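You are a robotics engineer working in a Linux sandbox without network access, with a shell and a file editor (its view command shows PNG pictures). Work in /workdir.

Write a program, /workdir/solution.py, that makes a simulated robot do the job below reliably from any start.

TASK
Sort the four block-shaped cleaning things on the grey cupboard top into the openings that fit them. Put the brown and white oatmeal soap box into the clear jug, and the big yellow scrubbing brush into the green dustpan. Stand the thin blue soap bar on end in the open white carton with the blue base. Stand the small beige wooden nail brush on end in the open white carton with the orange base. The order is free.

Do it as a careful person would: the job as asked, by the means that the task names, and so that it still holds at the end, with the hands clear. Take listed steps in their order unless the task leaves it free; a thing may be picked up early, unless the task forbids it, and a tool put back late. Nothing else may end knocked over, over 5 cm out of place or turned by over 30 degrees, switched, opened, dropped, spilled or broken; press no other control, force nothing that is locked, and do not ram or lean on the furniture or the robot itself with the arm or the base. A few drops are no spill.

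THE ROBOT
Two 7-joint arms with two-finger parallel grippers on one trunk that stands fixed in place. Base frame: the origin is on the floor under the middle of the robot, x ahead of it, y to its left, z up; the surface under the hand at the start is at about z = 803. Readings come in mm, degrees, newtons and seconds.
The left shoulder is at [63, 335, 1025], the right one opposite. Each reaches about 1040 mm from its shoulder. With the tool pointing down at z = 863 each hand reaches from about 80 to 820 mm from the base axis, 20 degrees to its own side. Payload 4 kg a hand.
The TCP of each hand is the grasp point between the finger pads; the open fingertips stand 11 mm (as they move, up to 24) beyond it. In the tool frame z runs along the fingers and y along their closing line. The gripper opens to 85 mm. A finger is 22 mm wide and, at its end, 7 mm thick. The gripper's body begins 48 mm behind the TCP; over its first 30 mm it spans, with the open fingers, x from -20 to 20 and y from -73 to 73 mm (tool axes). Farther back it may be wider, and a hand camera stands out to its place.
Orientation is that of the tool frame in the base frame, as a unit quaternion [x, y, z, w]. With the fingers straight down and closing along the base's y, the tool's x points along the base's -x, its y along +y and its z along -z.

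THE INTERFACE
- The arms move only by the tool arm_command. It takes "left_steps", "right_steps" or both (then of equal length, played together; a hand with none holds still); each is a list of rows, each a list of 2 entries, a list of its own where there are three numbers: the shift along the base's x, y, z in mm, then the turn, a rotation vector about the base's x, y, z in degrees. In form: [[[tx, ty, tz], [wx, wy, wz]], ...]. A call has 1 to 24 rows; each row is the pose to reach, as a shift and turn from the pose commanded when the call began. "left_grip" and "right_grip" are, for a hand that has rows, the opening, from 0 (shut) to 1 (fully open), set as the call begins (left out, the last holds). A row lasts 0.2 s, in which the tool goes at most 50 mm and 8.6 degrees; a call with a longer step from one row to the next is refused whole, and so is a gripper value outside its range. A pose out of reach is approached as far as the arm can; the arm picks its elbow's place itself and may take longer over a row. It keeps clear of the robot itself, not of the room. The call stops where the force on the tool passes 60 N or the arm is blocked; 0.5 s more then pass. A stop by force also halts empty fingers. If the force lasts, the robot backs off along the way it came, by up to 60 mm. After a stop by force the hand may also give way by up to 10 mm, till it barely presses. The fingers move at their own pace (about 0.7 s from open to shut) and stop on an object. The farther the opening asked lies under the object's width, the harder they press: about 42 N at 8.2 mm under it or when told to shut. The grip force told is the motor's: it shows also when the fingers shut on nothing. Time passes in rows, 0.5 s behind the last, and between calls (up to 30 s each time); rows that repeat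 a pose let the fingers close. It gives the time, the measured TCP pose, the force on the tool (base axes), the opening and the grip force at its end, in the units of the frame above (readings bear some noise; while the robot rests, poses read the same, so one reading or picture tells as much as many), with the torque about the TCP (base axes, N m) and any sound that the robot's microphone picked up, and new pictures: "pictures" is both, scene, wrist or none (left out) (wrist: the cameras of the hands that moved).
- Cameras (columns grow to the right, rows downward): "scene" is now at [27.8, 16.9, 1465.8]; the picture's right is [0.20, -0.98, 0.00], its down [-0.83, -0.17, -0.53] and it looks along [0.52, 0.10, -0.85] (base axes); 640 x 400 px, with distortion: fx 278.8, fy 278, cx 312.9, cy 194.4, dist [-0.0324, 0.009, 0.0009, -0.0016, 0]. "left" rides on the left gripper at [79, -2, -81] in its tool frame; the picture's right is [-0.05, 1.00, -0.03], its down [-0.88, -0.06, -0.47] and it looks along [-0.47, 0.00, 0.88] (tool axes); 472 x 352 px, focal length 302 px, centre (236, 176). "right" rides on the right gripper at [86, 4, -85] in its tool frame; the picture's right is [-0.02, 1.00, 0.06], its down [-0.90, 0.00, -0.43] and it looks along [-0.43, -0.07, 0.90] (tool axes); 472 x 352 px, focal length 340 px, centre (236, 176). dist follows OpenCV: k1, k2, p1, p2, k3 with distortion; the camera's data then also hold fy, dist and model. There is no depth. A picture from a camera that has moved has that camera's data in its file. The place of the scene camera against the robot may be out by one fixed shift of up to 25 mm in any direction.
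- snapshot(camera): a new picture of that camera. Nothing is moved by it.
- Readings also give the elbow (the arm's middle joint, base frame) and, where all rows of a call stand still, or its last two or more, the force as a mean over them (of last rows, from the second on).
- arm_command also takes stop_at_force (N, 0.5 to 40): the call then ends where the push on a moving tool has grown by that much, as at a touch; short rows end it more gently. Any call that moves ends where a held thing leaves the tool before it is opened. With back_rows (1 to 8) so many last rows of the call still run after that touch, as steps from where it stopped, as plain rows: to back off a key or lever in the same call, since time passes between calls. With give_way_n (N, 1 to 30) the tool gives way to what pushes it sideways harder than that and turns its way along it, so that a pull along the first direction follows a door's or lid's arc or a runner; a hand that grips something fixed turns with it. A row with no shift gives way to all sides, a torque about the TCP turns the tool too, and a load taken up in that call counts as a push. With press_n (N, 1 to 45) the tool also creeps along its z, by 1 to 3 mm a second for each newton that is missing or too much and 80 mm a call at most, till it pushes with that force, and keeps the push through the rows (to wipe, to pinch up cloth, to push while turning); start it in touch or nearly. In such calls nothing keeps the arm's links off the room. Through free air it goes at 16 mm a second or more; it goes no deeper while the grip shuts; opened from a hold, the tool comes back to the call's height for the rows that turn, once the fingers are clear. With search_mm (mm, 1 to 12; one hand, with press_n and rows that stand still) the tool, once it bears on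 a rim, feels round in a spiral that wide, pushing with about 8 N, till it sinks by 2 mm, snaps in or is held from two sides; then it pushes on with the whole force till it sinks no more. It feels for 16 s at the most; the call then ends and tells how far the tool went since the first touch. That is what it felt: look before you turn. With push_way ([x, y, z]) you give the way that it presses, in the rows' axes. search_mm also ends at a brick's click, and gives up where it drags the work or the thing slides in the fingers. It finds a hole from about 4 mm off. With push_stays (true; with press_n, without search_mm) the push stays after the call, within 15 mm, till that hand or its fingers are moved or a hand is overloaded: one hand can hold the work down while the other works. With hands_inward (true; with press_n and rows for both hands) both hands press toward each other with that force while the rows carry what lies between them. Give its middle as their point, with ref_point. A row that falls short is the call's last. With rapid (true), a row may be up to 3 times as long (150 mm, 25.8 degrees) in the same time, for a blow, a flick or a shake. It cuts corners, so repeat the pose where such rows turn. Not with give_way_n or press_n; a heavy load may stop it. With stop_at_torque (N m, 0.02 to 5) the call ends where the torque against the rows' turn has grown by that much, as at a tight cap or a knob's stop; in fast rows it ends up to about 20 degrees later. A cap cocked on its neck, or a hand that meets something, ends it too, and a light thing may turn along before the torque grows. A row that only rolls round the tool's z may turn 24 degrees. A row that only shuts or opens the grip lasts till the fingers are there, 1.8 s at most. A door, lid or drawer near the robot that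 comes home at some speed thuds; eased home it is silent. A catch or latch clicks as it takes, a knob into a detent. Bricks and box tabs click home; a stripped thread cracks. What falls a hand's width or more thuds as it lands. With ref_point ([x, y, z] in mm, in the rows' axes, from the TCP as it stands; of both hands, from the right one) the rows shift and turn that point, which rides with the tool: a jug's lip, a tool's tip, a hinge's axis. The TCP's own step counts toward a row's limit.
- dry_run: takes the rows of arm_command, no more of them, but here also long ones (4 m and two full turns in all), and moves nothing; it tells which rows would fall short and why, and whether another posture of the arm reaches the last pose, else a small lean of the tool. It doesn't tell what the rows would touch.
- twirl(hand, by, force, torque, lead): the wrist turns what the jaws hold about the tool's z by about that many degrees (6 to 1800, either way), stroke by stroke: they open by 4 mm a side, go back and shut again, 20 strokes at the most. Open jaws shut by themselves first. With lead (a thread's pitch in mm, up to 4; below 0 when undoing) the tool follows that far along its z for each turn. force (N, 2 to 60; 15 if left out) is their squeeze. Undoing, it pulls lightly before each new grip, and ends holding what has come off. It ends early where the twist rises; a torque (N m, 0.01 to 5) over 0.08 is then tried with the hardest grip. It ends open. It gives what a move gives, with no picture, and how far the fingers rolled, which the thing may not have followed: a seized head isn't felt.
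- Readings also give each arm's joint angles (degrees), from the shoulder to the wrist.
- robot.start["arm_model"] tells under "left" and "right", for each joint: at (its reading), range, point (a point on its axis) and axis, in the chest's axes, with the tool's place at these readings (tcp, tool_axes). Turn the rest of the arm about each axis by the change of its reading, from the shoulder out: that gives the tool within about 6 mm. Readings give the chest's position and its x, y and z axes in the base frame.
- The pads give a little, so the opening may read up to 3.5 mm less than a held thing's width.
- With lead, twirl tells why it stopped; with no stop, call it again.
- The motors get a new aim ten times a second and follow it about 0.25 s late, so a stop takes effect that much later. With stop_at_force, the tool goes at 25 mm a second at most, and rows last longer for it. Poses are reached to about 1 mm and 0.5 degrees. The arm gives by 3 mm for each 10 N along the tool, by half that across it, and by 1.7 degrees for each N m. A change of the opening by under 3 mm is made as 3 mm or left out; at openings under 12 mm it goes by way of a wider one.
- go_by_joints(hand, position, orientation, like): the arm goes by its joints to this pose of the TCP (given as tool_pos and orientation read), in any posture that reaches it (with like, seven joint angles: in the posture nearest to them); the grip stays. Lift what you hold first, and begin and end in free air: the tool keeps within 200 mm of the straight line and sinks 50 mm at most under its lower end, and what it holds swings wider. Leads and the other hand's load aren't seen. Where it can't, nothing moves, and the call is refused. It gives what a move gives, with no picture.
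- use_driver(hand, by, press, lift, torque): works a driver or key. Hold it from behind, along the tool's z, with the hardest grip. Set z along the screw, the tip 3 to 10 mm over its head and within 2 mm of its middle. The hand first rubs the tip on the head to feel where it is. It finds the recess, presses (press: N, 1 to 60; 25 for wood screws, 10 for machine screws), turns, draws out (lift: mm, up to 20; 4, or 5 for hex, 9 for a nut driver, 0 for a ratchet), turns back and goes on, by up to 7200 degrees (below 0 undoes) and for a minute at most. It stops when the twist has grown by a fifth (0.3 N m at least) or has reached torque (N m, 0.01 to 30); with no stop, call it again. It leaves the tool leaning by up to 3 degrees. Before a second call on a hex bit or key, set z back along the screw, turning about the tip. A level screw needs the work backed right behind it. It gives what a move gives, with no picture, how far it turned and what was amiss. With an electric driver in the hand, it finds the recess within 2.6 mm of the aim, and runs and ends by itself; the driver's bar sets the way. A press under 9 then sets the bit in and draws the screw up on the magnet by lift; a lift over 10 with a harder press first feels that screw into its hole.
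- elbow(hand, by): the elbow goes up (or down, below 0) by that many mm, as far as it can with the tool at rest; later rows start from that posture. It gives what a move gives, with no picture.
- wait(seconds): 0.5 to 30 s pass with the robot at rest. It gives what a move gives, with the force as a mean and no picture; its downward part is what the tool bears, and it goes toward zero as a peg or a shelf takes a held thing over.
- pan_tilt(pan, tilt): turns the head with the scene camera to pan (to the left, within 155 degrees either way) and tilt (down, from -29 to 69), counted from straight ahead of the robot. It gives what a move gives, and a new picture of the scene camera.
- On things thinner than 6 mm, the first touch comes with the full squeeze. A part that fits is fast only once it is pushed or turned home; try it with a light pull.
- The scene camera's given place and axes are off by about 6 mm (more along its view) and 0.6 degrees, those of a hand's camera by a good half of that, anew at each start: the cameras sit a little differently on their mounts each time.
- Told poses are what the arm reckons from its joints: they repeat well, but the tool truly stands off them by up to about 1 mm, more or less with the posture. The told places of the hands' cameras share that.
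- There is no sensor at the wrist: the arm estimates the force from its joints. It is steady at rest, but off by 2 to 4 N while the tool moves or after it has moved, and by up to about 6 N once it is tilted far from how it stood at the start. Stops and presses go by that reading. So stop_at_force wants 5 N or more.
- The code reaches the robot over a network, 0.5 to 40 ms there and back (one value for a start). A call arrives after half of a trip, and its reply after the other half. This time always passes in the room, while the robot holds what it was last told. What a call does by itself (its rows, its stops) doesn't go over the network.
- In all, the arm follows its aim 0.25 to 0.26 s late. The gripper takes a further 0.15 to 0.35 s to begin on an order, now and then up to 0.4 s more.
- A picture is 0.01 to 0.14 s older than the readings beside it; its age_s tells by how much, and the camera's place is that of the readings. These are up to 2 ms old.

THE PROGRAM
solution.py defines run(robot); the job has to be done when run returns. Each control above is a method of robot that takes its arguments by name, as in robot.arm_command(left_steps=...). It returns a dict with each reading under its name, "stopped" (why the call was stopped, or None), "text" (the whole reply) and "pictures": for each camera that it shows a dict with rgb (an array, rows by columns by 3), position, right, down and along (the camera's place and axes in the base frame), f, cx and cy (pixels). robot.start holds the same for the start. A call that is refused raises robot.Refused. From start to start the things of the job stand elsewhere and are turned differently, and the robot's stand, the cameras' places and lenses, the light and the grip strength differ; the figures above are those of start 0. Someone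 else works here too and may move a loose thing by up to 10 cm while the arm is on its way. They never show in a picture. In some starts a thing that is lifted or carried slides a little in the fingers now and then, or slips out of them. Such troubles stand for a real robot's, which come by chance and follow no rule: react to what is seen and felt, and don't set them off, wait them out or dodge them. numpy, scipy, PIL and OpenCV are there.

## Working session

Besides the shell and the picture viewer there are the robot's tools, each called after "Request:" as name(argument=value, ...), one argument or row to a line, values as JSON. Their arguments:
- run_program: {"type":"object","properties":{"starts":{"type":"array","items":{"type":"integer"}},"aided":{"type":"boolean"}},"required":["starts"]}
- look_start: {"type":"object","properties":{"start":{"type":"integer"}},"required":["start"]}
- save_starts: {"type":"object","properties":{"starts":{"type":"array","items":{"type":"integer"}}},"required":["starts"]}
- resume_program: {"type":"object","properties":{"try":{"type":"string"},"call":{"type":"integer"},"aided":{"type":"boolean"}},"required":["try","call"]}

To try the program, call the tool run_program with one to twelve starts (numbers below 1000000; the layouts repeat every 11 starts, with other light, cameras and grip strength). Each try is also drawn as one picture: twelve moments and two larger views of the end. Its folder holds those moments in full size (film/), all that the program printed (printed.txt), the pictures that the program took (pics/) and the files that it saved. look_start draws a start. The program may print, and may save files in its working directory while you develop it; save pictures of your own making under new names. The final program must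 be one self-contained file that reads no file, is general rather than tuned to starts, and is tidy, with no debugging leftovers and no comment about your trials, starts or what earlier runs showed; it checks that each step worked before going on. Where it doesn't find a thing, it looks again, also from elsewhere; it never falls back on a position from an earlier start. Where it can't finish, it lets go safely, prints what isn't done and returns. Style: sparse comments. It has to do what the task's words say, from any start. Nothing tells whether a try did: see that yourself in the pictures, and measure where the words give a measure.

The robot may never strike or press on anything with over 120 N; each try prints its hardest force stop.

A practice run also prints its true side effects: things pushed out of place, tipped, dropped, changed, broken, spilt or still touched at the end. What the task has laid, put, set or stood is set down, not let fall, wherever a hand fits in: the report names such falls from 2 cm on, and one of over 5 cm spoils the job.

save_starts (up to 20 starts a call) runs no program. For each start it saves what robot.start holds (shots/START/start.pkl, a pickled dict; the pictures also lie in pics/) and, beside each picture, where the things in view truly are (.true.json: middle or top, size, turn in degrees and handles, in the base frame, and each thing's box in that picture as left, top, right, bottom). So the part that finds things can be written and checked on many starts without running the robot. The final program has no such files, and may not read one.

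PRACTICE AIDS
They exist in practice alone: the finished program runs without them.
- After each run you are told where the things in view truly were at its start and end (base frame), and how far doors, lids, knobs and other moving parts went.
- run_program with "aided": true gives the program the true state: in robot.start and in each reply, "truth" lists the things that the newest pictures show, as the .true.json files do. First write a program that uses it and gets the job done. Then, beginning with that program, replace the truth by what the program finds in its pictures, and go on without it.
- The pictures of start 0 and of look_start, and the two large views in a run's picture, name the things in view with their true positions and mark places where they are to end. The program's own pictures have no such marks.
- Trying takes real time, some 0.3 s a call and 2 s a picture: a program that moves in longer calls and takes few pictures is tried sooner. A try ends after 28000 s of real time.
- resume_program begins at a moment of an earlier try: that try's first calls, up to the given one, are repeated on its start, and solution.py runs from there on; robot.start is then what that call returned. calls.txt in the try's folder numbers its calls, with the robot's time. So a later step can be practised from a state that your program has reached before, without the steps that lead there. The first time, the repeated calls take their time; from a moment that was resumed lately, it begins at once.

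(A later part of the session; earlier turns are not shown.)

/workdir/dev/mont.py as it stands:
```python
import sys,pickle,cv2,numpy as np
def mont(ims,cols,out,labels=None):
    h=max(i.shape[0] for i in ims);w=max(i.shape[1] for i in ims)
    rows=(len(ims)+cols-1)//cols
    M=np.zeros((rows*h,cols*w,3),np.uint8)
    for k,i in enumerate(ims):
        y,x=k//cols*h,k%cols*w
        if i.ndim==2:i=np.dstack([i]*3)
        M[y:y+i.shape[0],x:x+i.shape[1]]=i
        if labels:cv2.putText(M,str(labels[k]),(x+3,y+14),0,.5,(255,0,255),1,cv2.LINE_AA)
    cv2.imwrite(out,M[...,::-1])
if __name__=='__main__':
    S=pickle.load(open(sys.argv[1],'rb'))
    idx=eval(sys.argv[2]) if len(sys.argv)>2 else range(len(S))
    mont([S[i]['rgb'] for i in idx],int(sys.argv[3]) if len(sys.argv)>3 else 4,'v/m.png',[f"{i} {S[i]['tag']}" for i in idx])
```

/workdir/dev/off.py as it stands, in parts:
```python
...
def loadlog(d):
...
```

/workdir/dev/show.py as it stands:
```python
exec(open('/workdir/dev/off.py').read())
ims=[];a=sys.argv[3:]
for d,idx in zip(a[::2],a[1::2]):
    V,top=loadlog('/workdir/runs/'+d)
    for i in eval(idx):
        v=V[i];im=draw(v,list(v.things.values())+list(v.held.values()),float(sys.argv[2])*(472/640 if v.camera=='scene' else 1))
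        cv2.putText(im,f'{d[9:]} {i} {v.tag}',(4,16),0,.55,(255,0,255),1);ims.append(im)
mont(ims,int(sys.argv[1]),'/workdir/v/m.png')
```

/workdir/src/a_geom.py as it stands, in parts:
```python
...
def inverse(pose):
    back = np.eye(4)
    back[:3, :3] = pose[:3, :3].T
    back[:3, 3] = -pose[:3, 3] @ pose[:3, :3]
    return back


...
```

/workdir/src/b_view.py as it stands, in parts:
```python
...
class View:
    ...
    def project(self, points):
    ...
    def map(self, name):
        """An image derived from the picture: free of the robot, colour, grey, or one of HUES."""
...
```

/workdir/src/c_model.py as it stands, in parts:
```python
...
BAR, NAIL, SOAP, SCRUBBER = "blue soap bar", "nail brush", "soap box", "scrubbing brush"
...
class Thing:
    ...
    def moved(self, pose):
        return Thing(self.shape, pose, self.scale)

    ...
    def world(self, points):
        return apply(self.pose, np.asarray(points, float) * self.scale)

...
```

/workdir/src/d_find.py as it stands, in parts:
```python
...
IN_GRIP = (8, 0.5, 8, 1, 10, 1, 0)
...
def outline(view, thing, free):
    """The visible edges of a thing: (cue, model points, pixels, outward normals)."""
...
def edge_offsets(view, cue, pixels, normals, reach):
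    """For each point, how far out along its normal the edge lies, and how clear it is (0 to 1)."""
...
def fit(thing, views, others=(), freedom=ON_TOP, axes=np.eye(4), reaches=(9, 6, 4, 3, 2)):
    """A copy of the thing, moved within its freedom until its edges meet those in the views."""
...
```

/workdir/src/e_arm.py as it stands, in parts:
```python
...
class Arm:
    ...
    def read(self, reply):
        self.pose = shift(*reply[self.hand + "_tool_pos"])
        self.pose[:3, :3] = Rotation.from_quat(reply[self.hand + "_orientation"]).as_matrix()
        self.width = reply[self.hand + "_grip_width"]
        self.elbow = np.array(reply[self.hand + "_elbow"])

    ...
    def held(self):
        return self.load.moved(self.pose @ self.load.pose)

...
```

View /workdir/v/m.png

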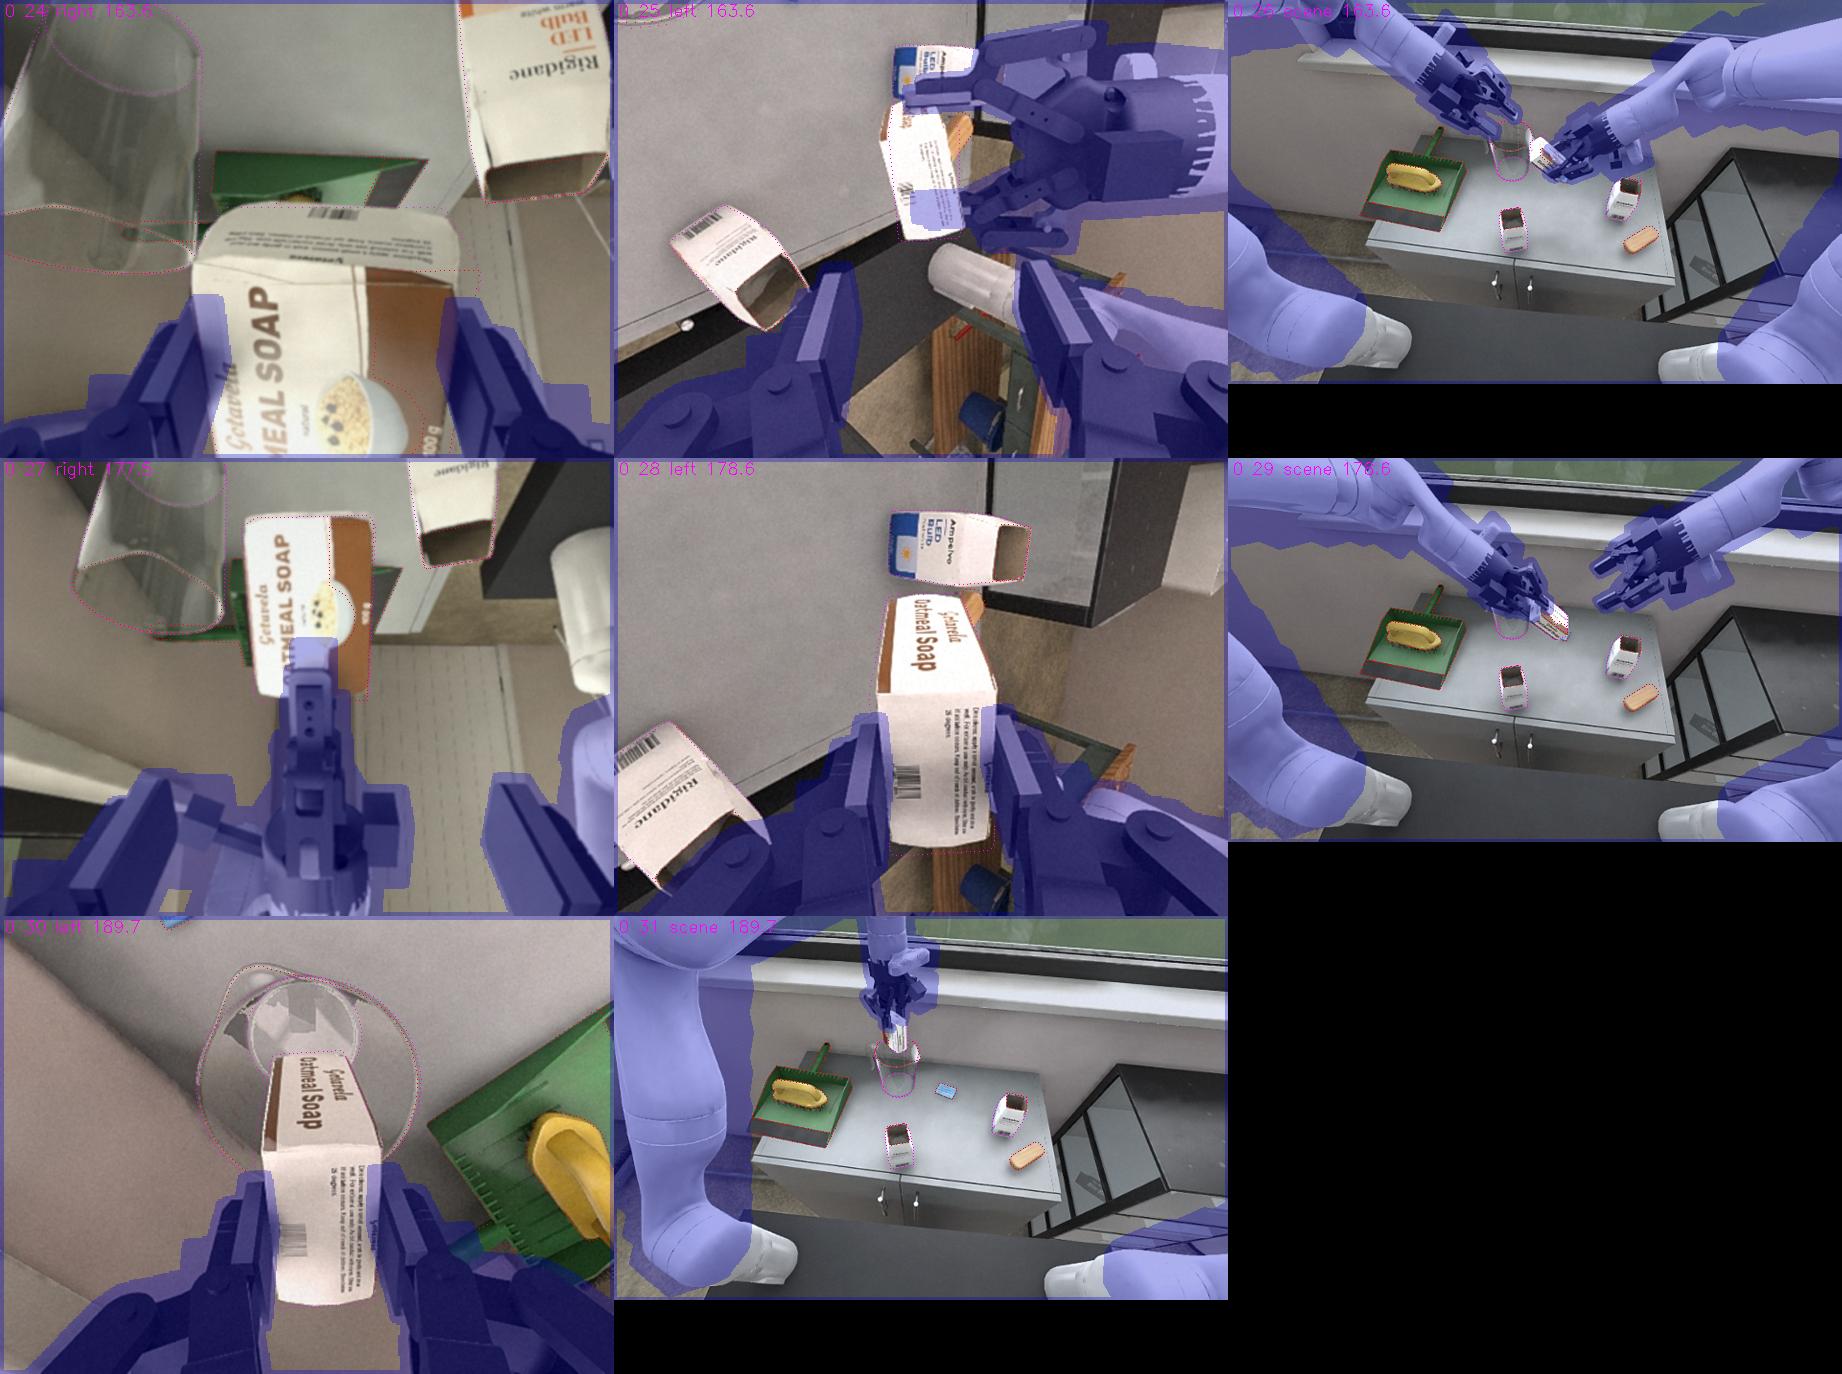

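```bash
cd /workdir && export OMP_NUM_THREADS=1 OPENBLAS_NUM_THREADS=1 && cat > t11.py <<'E'
exec(open('/workdir/dev/off.py').read())
import re
d='/workdir/runs/007_start0'
V,top=loadlog(d)
L=[l for l in open(d+'/log.txt') if ' measure ' in l]
prev=None;out={}
for l in L:
    m=re.search(r'measure (\w+) v(\d+)-(\d+)',l);h,a,b=m[1],int(m[2]),int(m[3])
    v=[v for v in V[a:b+1] if v.camera==h][0]
    if b-a==2: prev=v;continue
    if prev is None or not v.held: continue
    n,th=list(v.held.items())[0]
    if n not in prev.held or prev.camera!=h: continue
    T1=prev.arms[h][0];T2=v.arms[h][0]
    ld=inverse(T2)@th.pose
    s1=fit(th.moved(T1@ld),[prev],(),IN_GRIP,T1,(6,4,3,2))
    s0=s1.moved(T2@inverse(T1)@s1.pose)
    s2=fit(s0,[v],(),IN_GRIP,T2,(14,9,6,4,3,2))
    px=np.concatenate([np.abs(np.sum((v.project(s2.world(p))-q)*nn,1)) for c,p,q,nn in outline(v,s0,v.map('free'))])
    out.setdefault(n,[]).append((np.linalg.norm(v.project(s2.corners)-v.project(s0.corners),axis=1).max(),px.max(),s1.score,s2.score))
    prev=None
for n,o in out.items():print(n,len(o));print(np.array(o).T[:2]);print(np.round(np.array(o).T[2:]*100).astype(int))
E
python t11.py; ./lg 007_start0 1030 1260
```

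```text
soap box 81
[[1.5 1.4 2.1 2.5 2.6 2.1 2.  2.8 1.8 1.8 1.8 2.1 2.1 2.6 3.  2.1 2.1 2.  2.7 2.1 2.1 2.4 2.7 1.6 2.2 2.2 2.2 3.4 3.2 4.3 4.2 3.2 2.3 3.2 3.3 2.2 3.4 2.6 3.1 3.9 2.8 2.9 4.3 3.  3.7 1.7 3.1 3.9 4.4
  3.  3.  4.  3.6 4.5 4.  3.9 1.9 2.5 2.1 2.2 2.8 2.  2.3 2.7 2.9 2.7 2.  2.5 2.3 2.  1.8 2.5 2.  1.8 2.5 2.1 2.5 2.8 2.4 2.3 1.8]
 [1.5 1.4 2.1 2.2 2.6 2.1 2.  2.8 1.8 1.8 1.6 1.4 2.1 2.6 3.  2.1 1.9 2.  2.6 2.  2.  2.4 2.7 1.6 2.1 2.2 2.2 2.3 2.9 3.2 3.7 2.2 2.3 2.7 3.3 2.1 3.4 2.4 2.6 3.3 2.7 2.8 3.9 2.8 3.5 1.7 2.6 3.5 3.5
  2.7 2.7 3.5 3.1 3.5 1.7 2.1 1.9 1.9 2.1 2.2 2.2 2.  2.3 2.7 2.  2.7 2.  2.5 2.3 2.  1.8 2.5 2.  1.8 2.5 2.  2.5 2.8 2.  2.3 1.8]]
[[68 67 68 68 68 68 67 69 69 69 67 69 67 69 68 66 65 68 66 65 67 67 66 66 65 66 65 67 68 67 68 68 69 68 68 67 68 67 66 68 67 67 67 66 68 61 66 67 67 66 67 67 66 67 69 67 67 66 68 67 69 66 65 66 66
  66 67 65 65 67 65 64 65 66 64 66 68 67 67 68 67]
 [70 69 70 69 69 70 69 69 72 71 69 69 69 70 69 68 70 69 70 69 67 70 71 71 71 69 69 66 67 67 68 66 66 66 68 66 66 66 65 66 66 68 67 66 66 65 66 70 66 67 70 68 70 67 69 70 69 68 70 70 69 68 68 68 69
  67 69 69 68 68 69 68 68 68 69 68 69 69 68 67 66]]
nail brush 1
[[10.7]
 [ 5.6]]
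[[71]
 [69]]
blue soap bar 13
[[31.7 31.4  2.8  1.7 31.1 30.9  1.8  3.4  6.9  1.1  2.2  3.4  5.5]
 [ 4.1  4.3  1.4  1.6  5.4  4.7  1.5  2.2  3.   1.1  2.   1.3  1.9]]
[[53 54 66 67 55 53 70 65 66 65 65 67 66]
 [59 71 69 69 70 71 66 66 65 66 67 67 66]]
1033.3 take_stock v198-208 dustpa 0.66 [509. 375. 804.] | blue c 0.61 [ 437. -212. 804.] | orange 0.63 [320. 71. 804.] | blue s 0.83 [548. -45. 809.] | nail b 0.81 [ 339. -256. 821.] | scrub
1033.3 pick nail brush
1033.3 plan_pick nail brush left lean/roll [12. 0.] at [-2.2 0. 15.4] w 54 cost 0.3
1046.1 recheck nail brush v209 err[-0.8 1.2 1.1] tilt 0/0 nail b 0.80 n129 d2.4 | blue c 0.65 n275 d2.0 | soap b 0.70 n73 d2.6
1052.2 recheck nail brush v211 err[-0.8 1. 1.1] tilt 0/0 nail b 0.81 n161 d0.2 | blue c 0.45 n67 d1.6 | soap b 0.67 n34 d3.1
1060.4 hand_over left 
1073.8 measure left v213-215 moved 2.3 score 0.72 at [-1.2 -0.3 17.2] err[-0.6 0.3 0.3] tilt 39/40
1083.0 inspect right
1090.9 measure right v216-218 moved 2.6 score 0.69 at [ 0.7 -1.3 51. ] err[ 0.4 -0.4 -1.1] tilt 44/45
1090.9 stow right nail brush 
1103.9 measure right v219-220 moved 2.0 score 0.70 at [-0.1 -1.2 51.7] err[-0.1 -0.5 -0.7] tilt 90/90
1103.9 recheck orange carton v219 err[-0.2 -1.5 1.1] tilt 0/0 blue c 0.54 n169 d2.5 | blue s 0.76 n65 d2.6 | jug 0.50 n53 d7.6 | soap b 0.59 n140 d2.5
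1103.9 lower right nail brush orange carton 
1116.9 recheck orange carton v221 err[-0.7 -1.6 1.1] tilt 0/0 blue c 0.56 n271 d1.4 | blue s 0.72 n40 d2.5 | jug 0.39 n108 d2.7 | soap b 0.59 n137 d2.2
1116.9 pick blue soap bar
1116.9 plan_pick blue soap bar left lean/roll [0. 0.] at [ 0. 0. 18.6] w 61 cost 0.1
1132.4 recheck blue soap bar v223 err[-0.7 -0.1 0.6] tilt 0/0 blue s 0.87 n93 d0.8 | blue c 0.61 n67 d6.0 | blue c 0.64 n70 d2.8 | jug 0.51 n303 d0.9 | soap b 0.73 n63 d2.2
1138.7 recheck blue soap bar v225 err[-0.8 0.1 0.6] tilt 0/0 blue s 0.83 n120 d0.3 | blue c 0.60 n67 d6.2 | blue c 0.61 n70 d3.3 | jug 0.41 n220 d8.0 | soap b 0.67 n34 d2.9
1147.4 hand_over left 
1162.5 measure left v227-229 moved 4.1 score 0.65 at [ 1.7 -0.1 16.7] err[ 1.3 -1. -2.3] tilt 45/41
1172.2 inspect right
1177.5 measure right v230-232 moved 2.0 score 0.63 at [ 0.2 -0.7 33.8] err[-0.6 -0.2 -0. ] tilt 45/45
1177.5 stow right blue soap bar 
1188.3 measure right v233-234 moved 20.0 score 0.59 at [ 8.9 -0.7 24.2] err[ 8. -0.9 -9.9] tilt 90/91
1188.3 inspect right
1199.1 measure right v235-237 moved 19.1 score 0.63 at [ 0.7 -1. 33.3] err[-0.4 -1.7 -0.5] tilt 45/46
1199.1 stow right blue soap bar 
1207.2 measure right v238-239 moved 20.1 score 0.63 at [ 9.3 -1. 23.1] err[ 8.2 -0.9 -11.1] tilt 89/90
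1207.2 inspect right
1216.3 measure right v240-242 moved 20.1 score 0.62 at [ 0.7 -0.8 33.3] err[ 0.2 -1. -0.6] tilt 45/46
1216.3 stow right blue soap bar 
1224.5 measure right v243-244 moved 20.1 score 0.61 at [ 9.6 -1.1 23.2] err[ 8.9 -0.7 -10.6] tilt 89/90
1224.5 inspect right
1233.5 measure right v245-247 moved 20.2 score 0.61 at [ 0.6 -0.9 33.3] err[-0.5 -0.7 -1. ] tilt 45/46
1233.5 stow right blue soap bar 
1241.7 measure right v248-249 moved 20.1 score 0.62 at [ 9.4 -0.9 23.2] err[ 9. -1. -10.4] tilt 89/89
1241.7 inspect right
1250.5 measure right v250-252 moved 19.8 score 0.64 at [ 1.1 -1. 33.4] err[ 0.3 -1.1 0. ] tilt 45/46
1250.5 stow right blue soap bar 
1258.7 measure right v253-254 moved 20.5 score 0.63 at [10.2 -1.1 23.3] err[ 8.9 -1.1 -10.7] tilt 89/90
1258.7 inspect right
```

```bash
cd /workdir && export OMP_NUM_THREADS=1 OPENBLAS_NUM_THREADS=1 && python dev/show.py 3 1.4 007_start0 "[216,217,219,230,231,233,227,228,221]"
```

```text
(no output)
```

View /workdir/v/m.png

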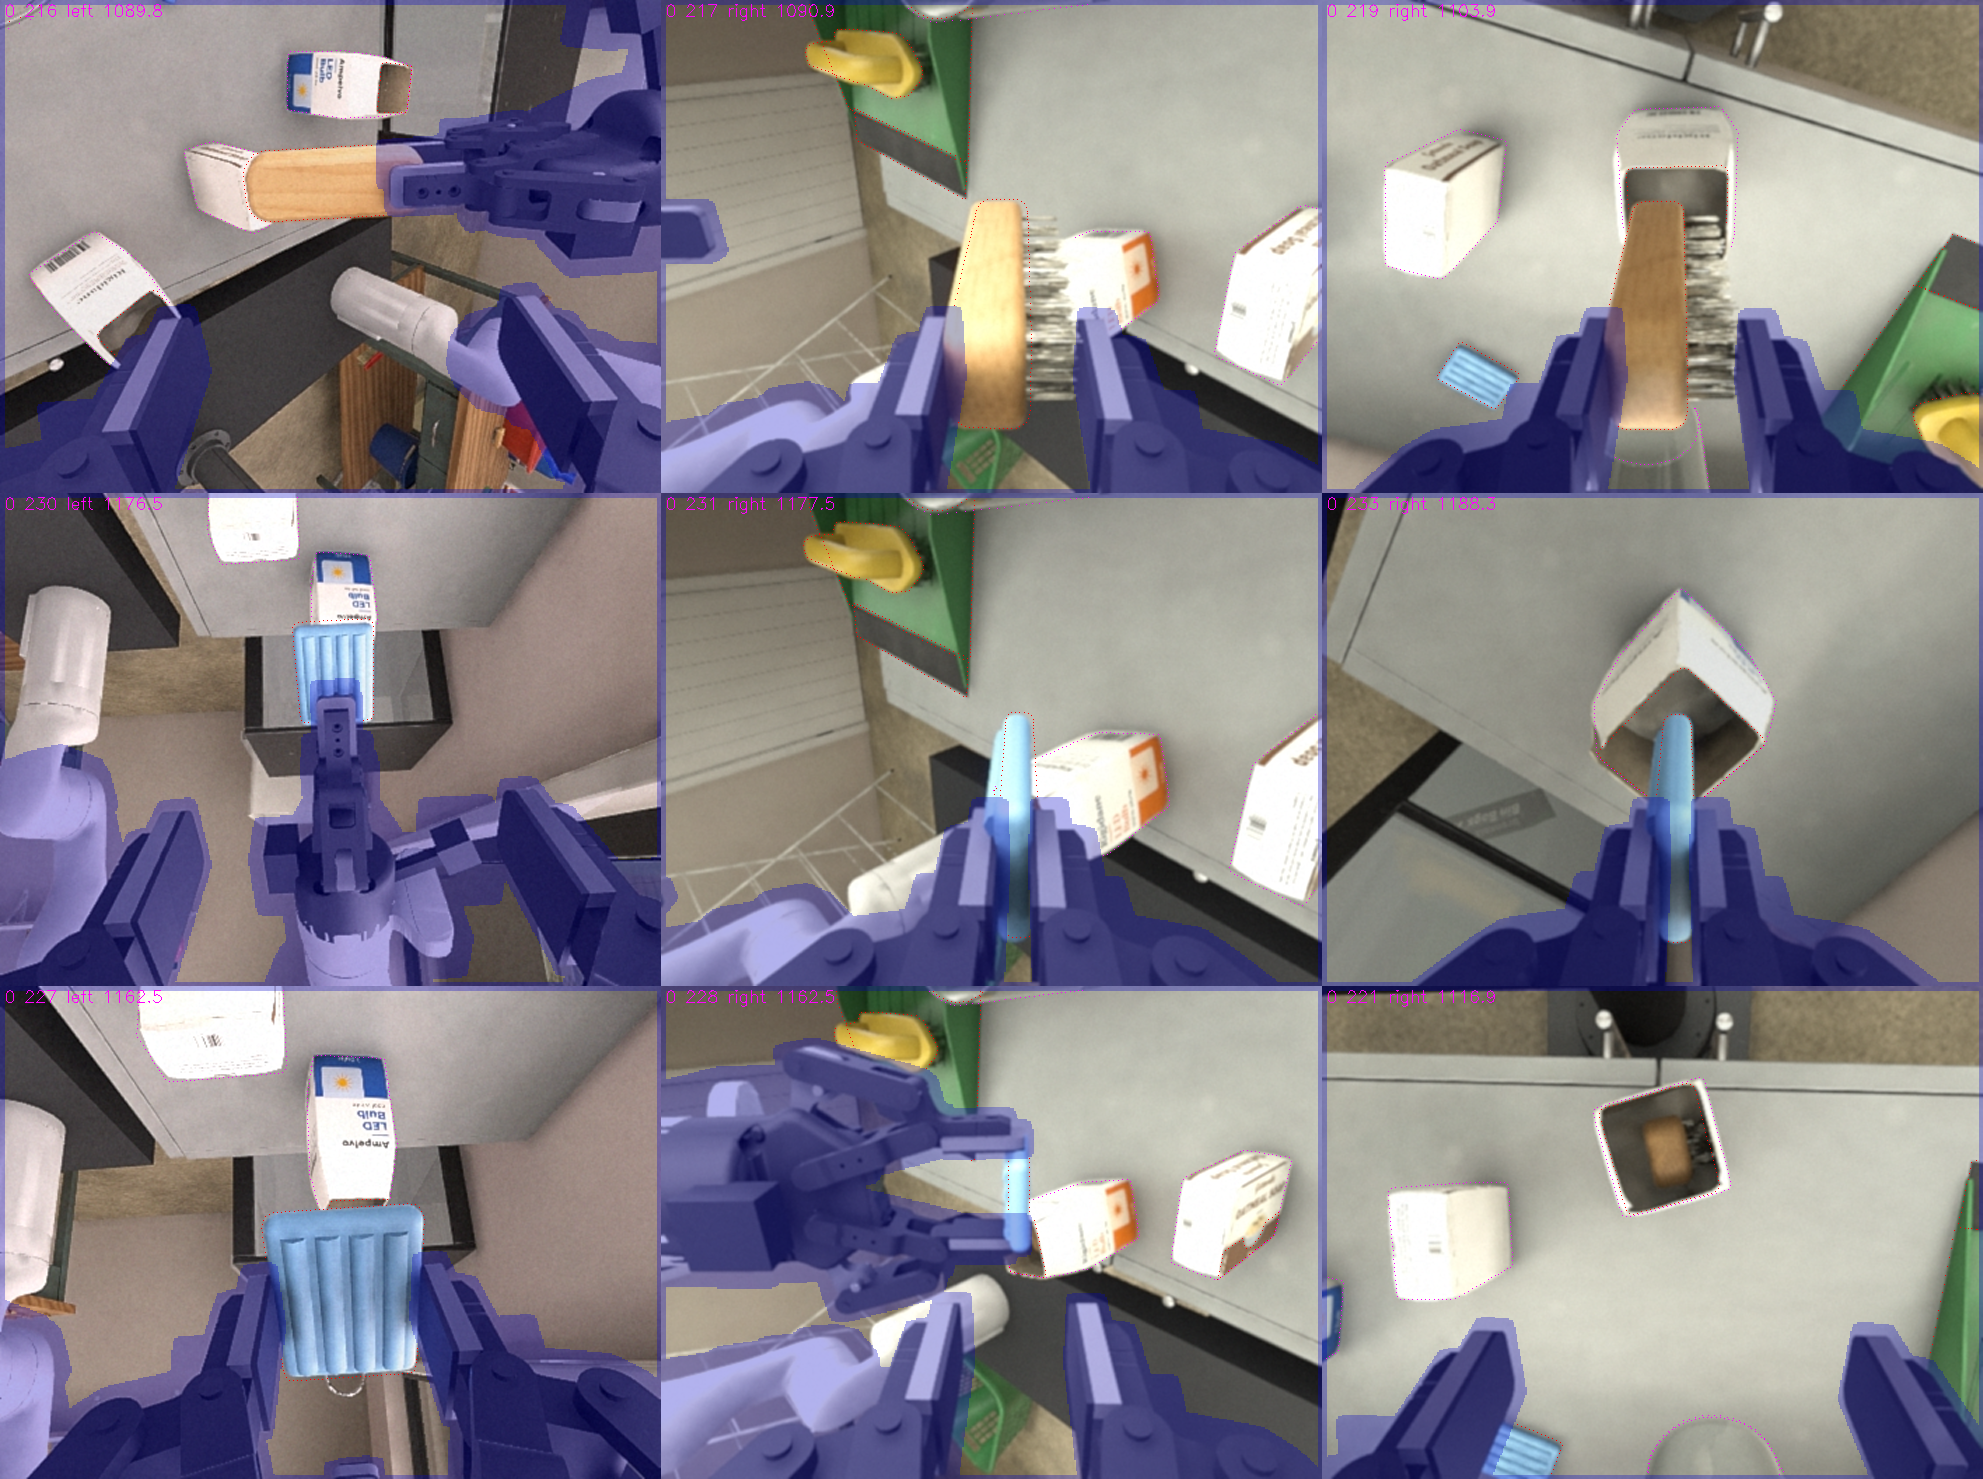

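```bash
cd /workdir && export OMP_NUM_THREADS=1 OPENBLAS_NUM_THREADS=1 && cat > t11.py <<'E'
exec(open('/workdir/dev/off.py').read())
import re
def ends(view,thing):
    cue,_,pixels,normals=next(outline(view,thing,view.map('free')))
    offsets,clarity=edge_offsets(view,cue,pixels,normals,12)
    return np.array([np.median(np.where(clarity>0.3,offsets,30)[side*normals[:,1]>0.8]) for side in (-1,1)])
d='/workdir/runs/'+sys.argv[1]
V,top=loadlog(d)
L=[l for l in open(d+'/log.txt') if ' measure ' in l]
prev=None;out={}
for l in L:
    m=re.search(r'measure (\w+) v(\d+)-(\d+)',l);h,a,b=m[1],int(m[2]),int(m[3])
    v=[v for v in V[a:b+1] if v.camera==h][0]
    if b-a==2: prev=v;continue
    if prev is None or not v.held: continue
    n,th=list(v.held.items())[0]
    if n not in prev.held or prev.camera!=h: continue
    T1=prev.arms[h][0];T2=v.arms[h][0]
    ld=inverse(T2)@th.pose
    e1=ends(prev,th.moved(T1@ld));e2=ends(v,th)
    out.setdefault(n,[]).append(np.r_[e2-e1,e1])
    prev=None
for n,o in out.items():print(n,len(o));print(np.array(o).T[:,::1+len(o)//30])
E
python t11.py 007_start0; ./lg 007_start0 1103 1117 a; ./lg 007_start0 1480 1520 a
```

```text
soap box 81
[[-1.6 -1.9 -1.3 -1.2 -0.5 -1.1 -1.3 -2.2 -0.9 -3.  -3.4 -3.  -3.5 -3.9 -3.4 -2.8 -4.1 -2.1 -2.  -2.1 -1.4 -2.5 -2.4 -1.2 -2.3 -1.5 -1.8]
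 [-0.2  0.4  0.2  0.1  0.   0.4 -0.  -0.4 -0.6  0.6  0.4  0.7  0.7  0.7  0.5 -0.2  0.5  0.4  0.1 -0.3 -0.9  0.3 -0.3 -0.1 -0.   0.1 -0.2]
 [-1.2  0.1  0.3 -0.1  0.3 -0.4 -0.3 -0.3  0.1 -0.1 -0.4 -0.1  0.2 -0.  -0.4 -0.4  0.5 -1.  -0.2  0.1  0.  -0.3 -0.6  0.3  0.4  0.2  0.6]
 [-2.1 -5.2 -6.3 -5.4 -5.  -5.  -5.3 -5.  -5.1 -4.7 -4.3 -4.7 -5.1 -5.  -4.3 -4.3 -5.3 -4.1 -4.3 -5.7 -4.1 -4.1 -5.1 -5.3 -5.3 -4.7 -5. ]]
nail brush 1
[[ 0.3]
 [ 2. ]
 [ 0.1]
 [-0.6]]
blue soap bar 13
[[ 0.6  0.7  1.3  1.4  1.2  1.1  0.3  0.2  0.   0.6  1.1  1.   1.1]
 [ 1.   1.7  1.3  0.9  0.9  1.3  1.7  1.9  2.5  0.8  1.9  1.1  1.4]
 [-0.1 -0.7 -0.4 -0.6 -0.1 -0.4 -0.4 -0.4 -0.2 -0.8 -0.6 -0.5 -0.6]
 [-0.3  0.5  0.2  0.4 -0.   0.7  0.2  0.4  0.3  0.3  0.   0.3  0.1]]
1103.9 measure right v219-220 moved 2.0 score 0.70 at [-0.1 -1.2 51.7] err[-0.1 -0.5 -0.7] tilt 90/90
1103.9 recheck orange carton v219 err[-0.2 -1.5 1.1] tilt 0/0 blue c 0.54 n169 d2.5 | blue s 0.76 n65 d2.6 | jug 0.50 n53 d7.6 | soap b 0.59 n140 d2.5
1103.9 lower right nail brush orange carton 
1105.0 . arm_c r 2 {'saf': 8} [ 322. 71. 1035.] w 34.0 F [-2. 1. 0.] q [ 44 26 -20 77 8 79 131] 
1109.3 . arm_c r 19 {'saf': 6} [322. 70. 950.] w 34.0 F [-1. 0. -0.] q [ 44 30 -20 87 10 65 130] 
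1110.6 . arm_c r 1 {'right_grip': 0.54} [322. 70. 950.] w 45.9 F [-1. 0. 0.] q [ 44 30 -20 87 10 65 130] 
1112.9 . arm_c r 9 {} [ 322. 70. 1041.] w 45.9 F [-0. -0. -1.] q [ 44 26 -19 76 8 80 132] 
1114.5 . arm_c r 5 {} [ 381. 79. 1036.] w 45.9 F [-2. 0. -1.] q [ 37 41 -18 53 -2 99 128] 
1115.8 . arm_c r 1 {'right_grip': 1.0} [ 381. 79. 1037.] w 84.8 F [-1. 0. -1.] q [ 37 41 -18 53 -2 99 128] 
1116.9 recheck orange carton v221 err[-0.7 -1.6 1.1] tilt 0/0 blue c 0.56 n271 d1.4 | blue s 0.72 n40 d2.5 | jug 0.39 n108 d2.7 | soap b 0.59 n137 d2.2
1116.9 pick blue soap bar
1116.9 plan_pick blue soap bar left lean/roll [0. 0.] at [ 0. 0. 18.6] w 61 cost 0.1
1481.6 . arm_c l 9 {} [ 444. 62. 1051.] w 84.8 F [0. 1. 2.] q [ 20 10 -12 99 -6 52 21] 
1484.8 . arm_c l 8 {} [ 400. 178. 1101.] w 84.8 F [ 0. -0. 2.] q [ 22 -4 -10 104 11 64 -36] 
1489.0 . arm_c l 13 {} [ 487. 214. 1074.] w 84.8 F [1. 1. 3.] q [ 9 18 6 81 -17 83 -80] 
1494.0 . arm_c l 17 {} [ 299. 561. 1180.] w 84.8 F [1. 1. 0.] q [-27 3 18 79 -1 98 85] 
1498.3 . arm_c r 19 {} [ 388. -50. 1127.] w 84.8 F [-2. -2. 1.] q [ 40 14 -9 77 12 87 106] 
1501.9 . arm_c r 10 {} [ 487. -78. 1101.] w 84.8 F [-0. -1. 0.] q [ 40 33 5 53 9 103 56] 
1505.3 . arm_c r 9 {} [ 441. -62. 1045.] w 84.8 F [-2. 0. 1.] q [ 37 9 7 100 -10 52 24] 
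1508.5 . arm_c r 8 {} [ 363. -165. 1095.] w 84.8 F [-2. 1. 0.] q [ 43 -7 2 108 15 65 -45] 
1512.7 . arm_c r 13 {} [ 457. -162. 1083.] w 84.8 F [-2. 0. -1.] q [ 29 15 23 85 -21 83 -84] 
1517.8 . arm_c r 17 {} [ 300. -561. 1180.] w 84.8 F [-1. 1. 0.] q [-7 2 40 80 -2 98 86] 
1517.8 take_stock v308-318 dustpa 0.65 [509. 375. 804.] | blue c 0.63 [ 439. -212. 804.] | orange 0.64 [319. 71. 804.] | scrubb 0.81 [467. 379. 850.] | soap b 0.67 [370. -61. 850.] tilt90 | 
1517.8 pick soap box
1517.8 plan_pick soap box right lean/roll [-0. 0.] at [-40.1 0. 0. ] w 80 cost 0.0
```

```bash
cd /workdir && export OMP_NUM_THREADS=1 OPENBLAS_NUM_THREADS=1 && ./lg 007_start0 1440 1466 a | cut -c1-150; cat > t12.py <<'E'
exec(open('/workdir/dev/off.py').read())
V,top=loadlog('/workdir/runs/007_start0')
for i in range(303,319):
    print(i,V[i].tag,[(t['centre'],t['tilt'],t['yaw']) for t in V[i].truth if t['name']==BAR])
E
python t12.py; python dev/show.py 2 2 007_start0 "[304,306]"
```

```text
1443.0 . arm_c l 18 {} [ 424. 99. 1121.] w 84.8 F [-1. -1. 1.] q [ 0 9 -2 99 -46 76 12] 
1445.1 measure right v301-303 moved 3.1 score 0.65 at [ 0.7 -1.4 33.2] err[-0.1 -2. -0.8] tilt 45/47
1445.1 stow right blue soap bar 
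1449.4 . arm_c l 18 {} [ 300. 561. 1180.] w 84.8 F [-0. -0. -1.] q [-26 3 19 80 -1 98 85] 
1452.0 . arm_c r 10 {} [ 438. -215. 1003.] w 8.9 F [-1. 1. 0.] q [16 14 2 98 -3 68 19] 
1453.0 measure right v304-305 moved 2.6 score 0.64 at [ 2. -1.2 31.4] err[ 0.9 -0.6 -2.1] tilt 88/91
1453.0 recheck blue carton v304 err[ 0.6 -0.1 1.1] tilt 0/0 blue c 0.57 n262 d1.4 | soap b 0.70 n191 d1.0
1453.0 lower right blue soap bar blue carton 
1454.0 . arm_c r 2 {'saf': 8} [ 438. -214. 999.] w 8.9 F [-1. 1. 1.] q [16 15 2 98 -3 68 18] 
1458.4 . arm_c r 19 {'saf': 6} [ 438. -214. 911.] w 8.9 F [-0. 0. 2.] q [ 18 21 4 108 -5 51 20] 
1459.8 . arm_c r 1 {'right_grip': 0.15} [ 438. -214. 911.] w 12.9 F [-0. 0. 2.] q [ 18 21 4 108 -5 51 20] 
1462.1 . arm_c r 9 {} [ 437. -214. 1004.] w 12.9 F [-1. -1. 0.] q [18 14 4 98 -3 68 18] 
1463.7 . arm_c r 5 {} [ 391. -250. 1037.] w 12.9 F [-2. 1. -0.] q [ 13 -6 6 117 -8 52 26] 
1465.2 . arm_c r 1 {'right_grip': 1.0} [ 391. -250. 1037.] w 84.8 F [-1. 1. -0.] q [ 13 -6 6 117 -8 52 26] 
303 scene 1445.1 [([420.0, -2.0, 1016.0], 45, 89.0)]
304 right 1453.0 [([438.0, -213.0, 970.0], 88, 100.0)]
305 scene 1453.0 [([438.0, -213.0, 970.0], 88, 100.0)]
306 right 1466.2 [([450.0, -202.0, 835.0], 90, -148.0)]
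307 scene 1466.2 [([450.0, -202.0, 835.0], 90, -148.0)]
308 scene 1470.5 [([450.0, -202.0, 835.0], 90, -148.0)]
309 left 1475.6 []
310 left 1479.2 []
311 left 1482.6 []
312 left 1485.8 []
313 left 1490.0 []
314 right 1499.4 []
315 right 1503.0 []
316 right 1506.3 []
317 right 1509.5 []
318 right 1513.7 []
```

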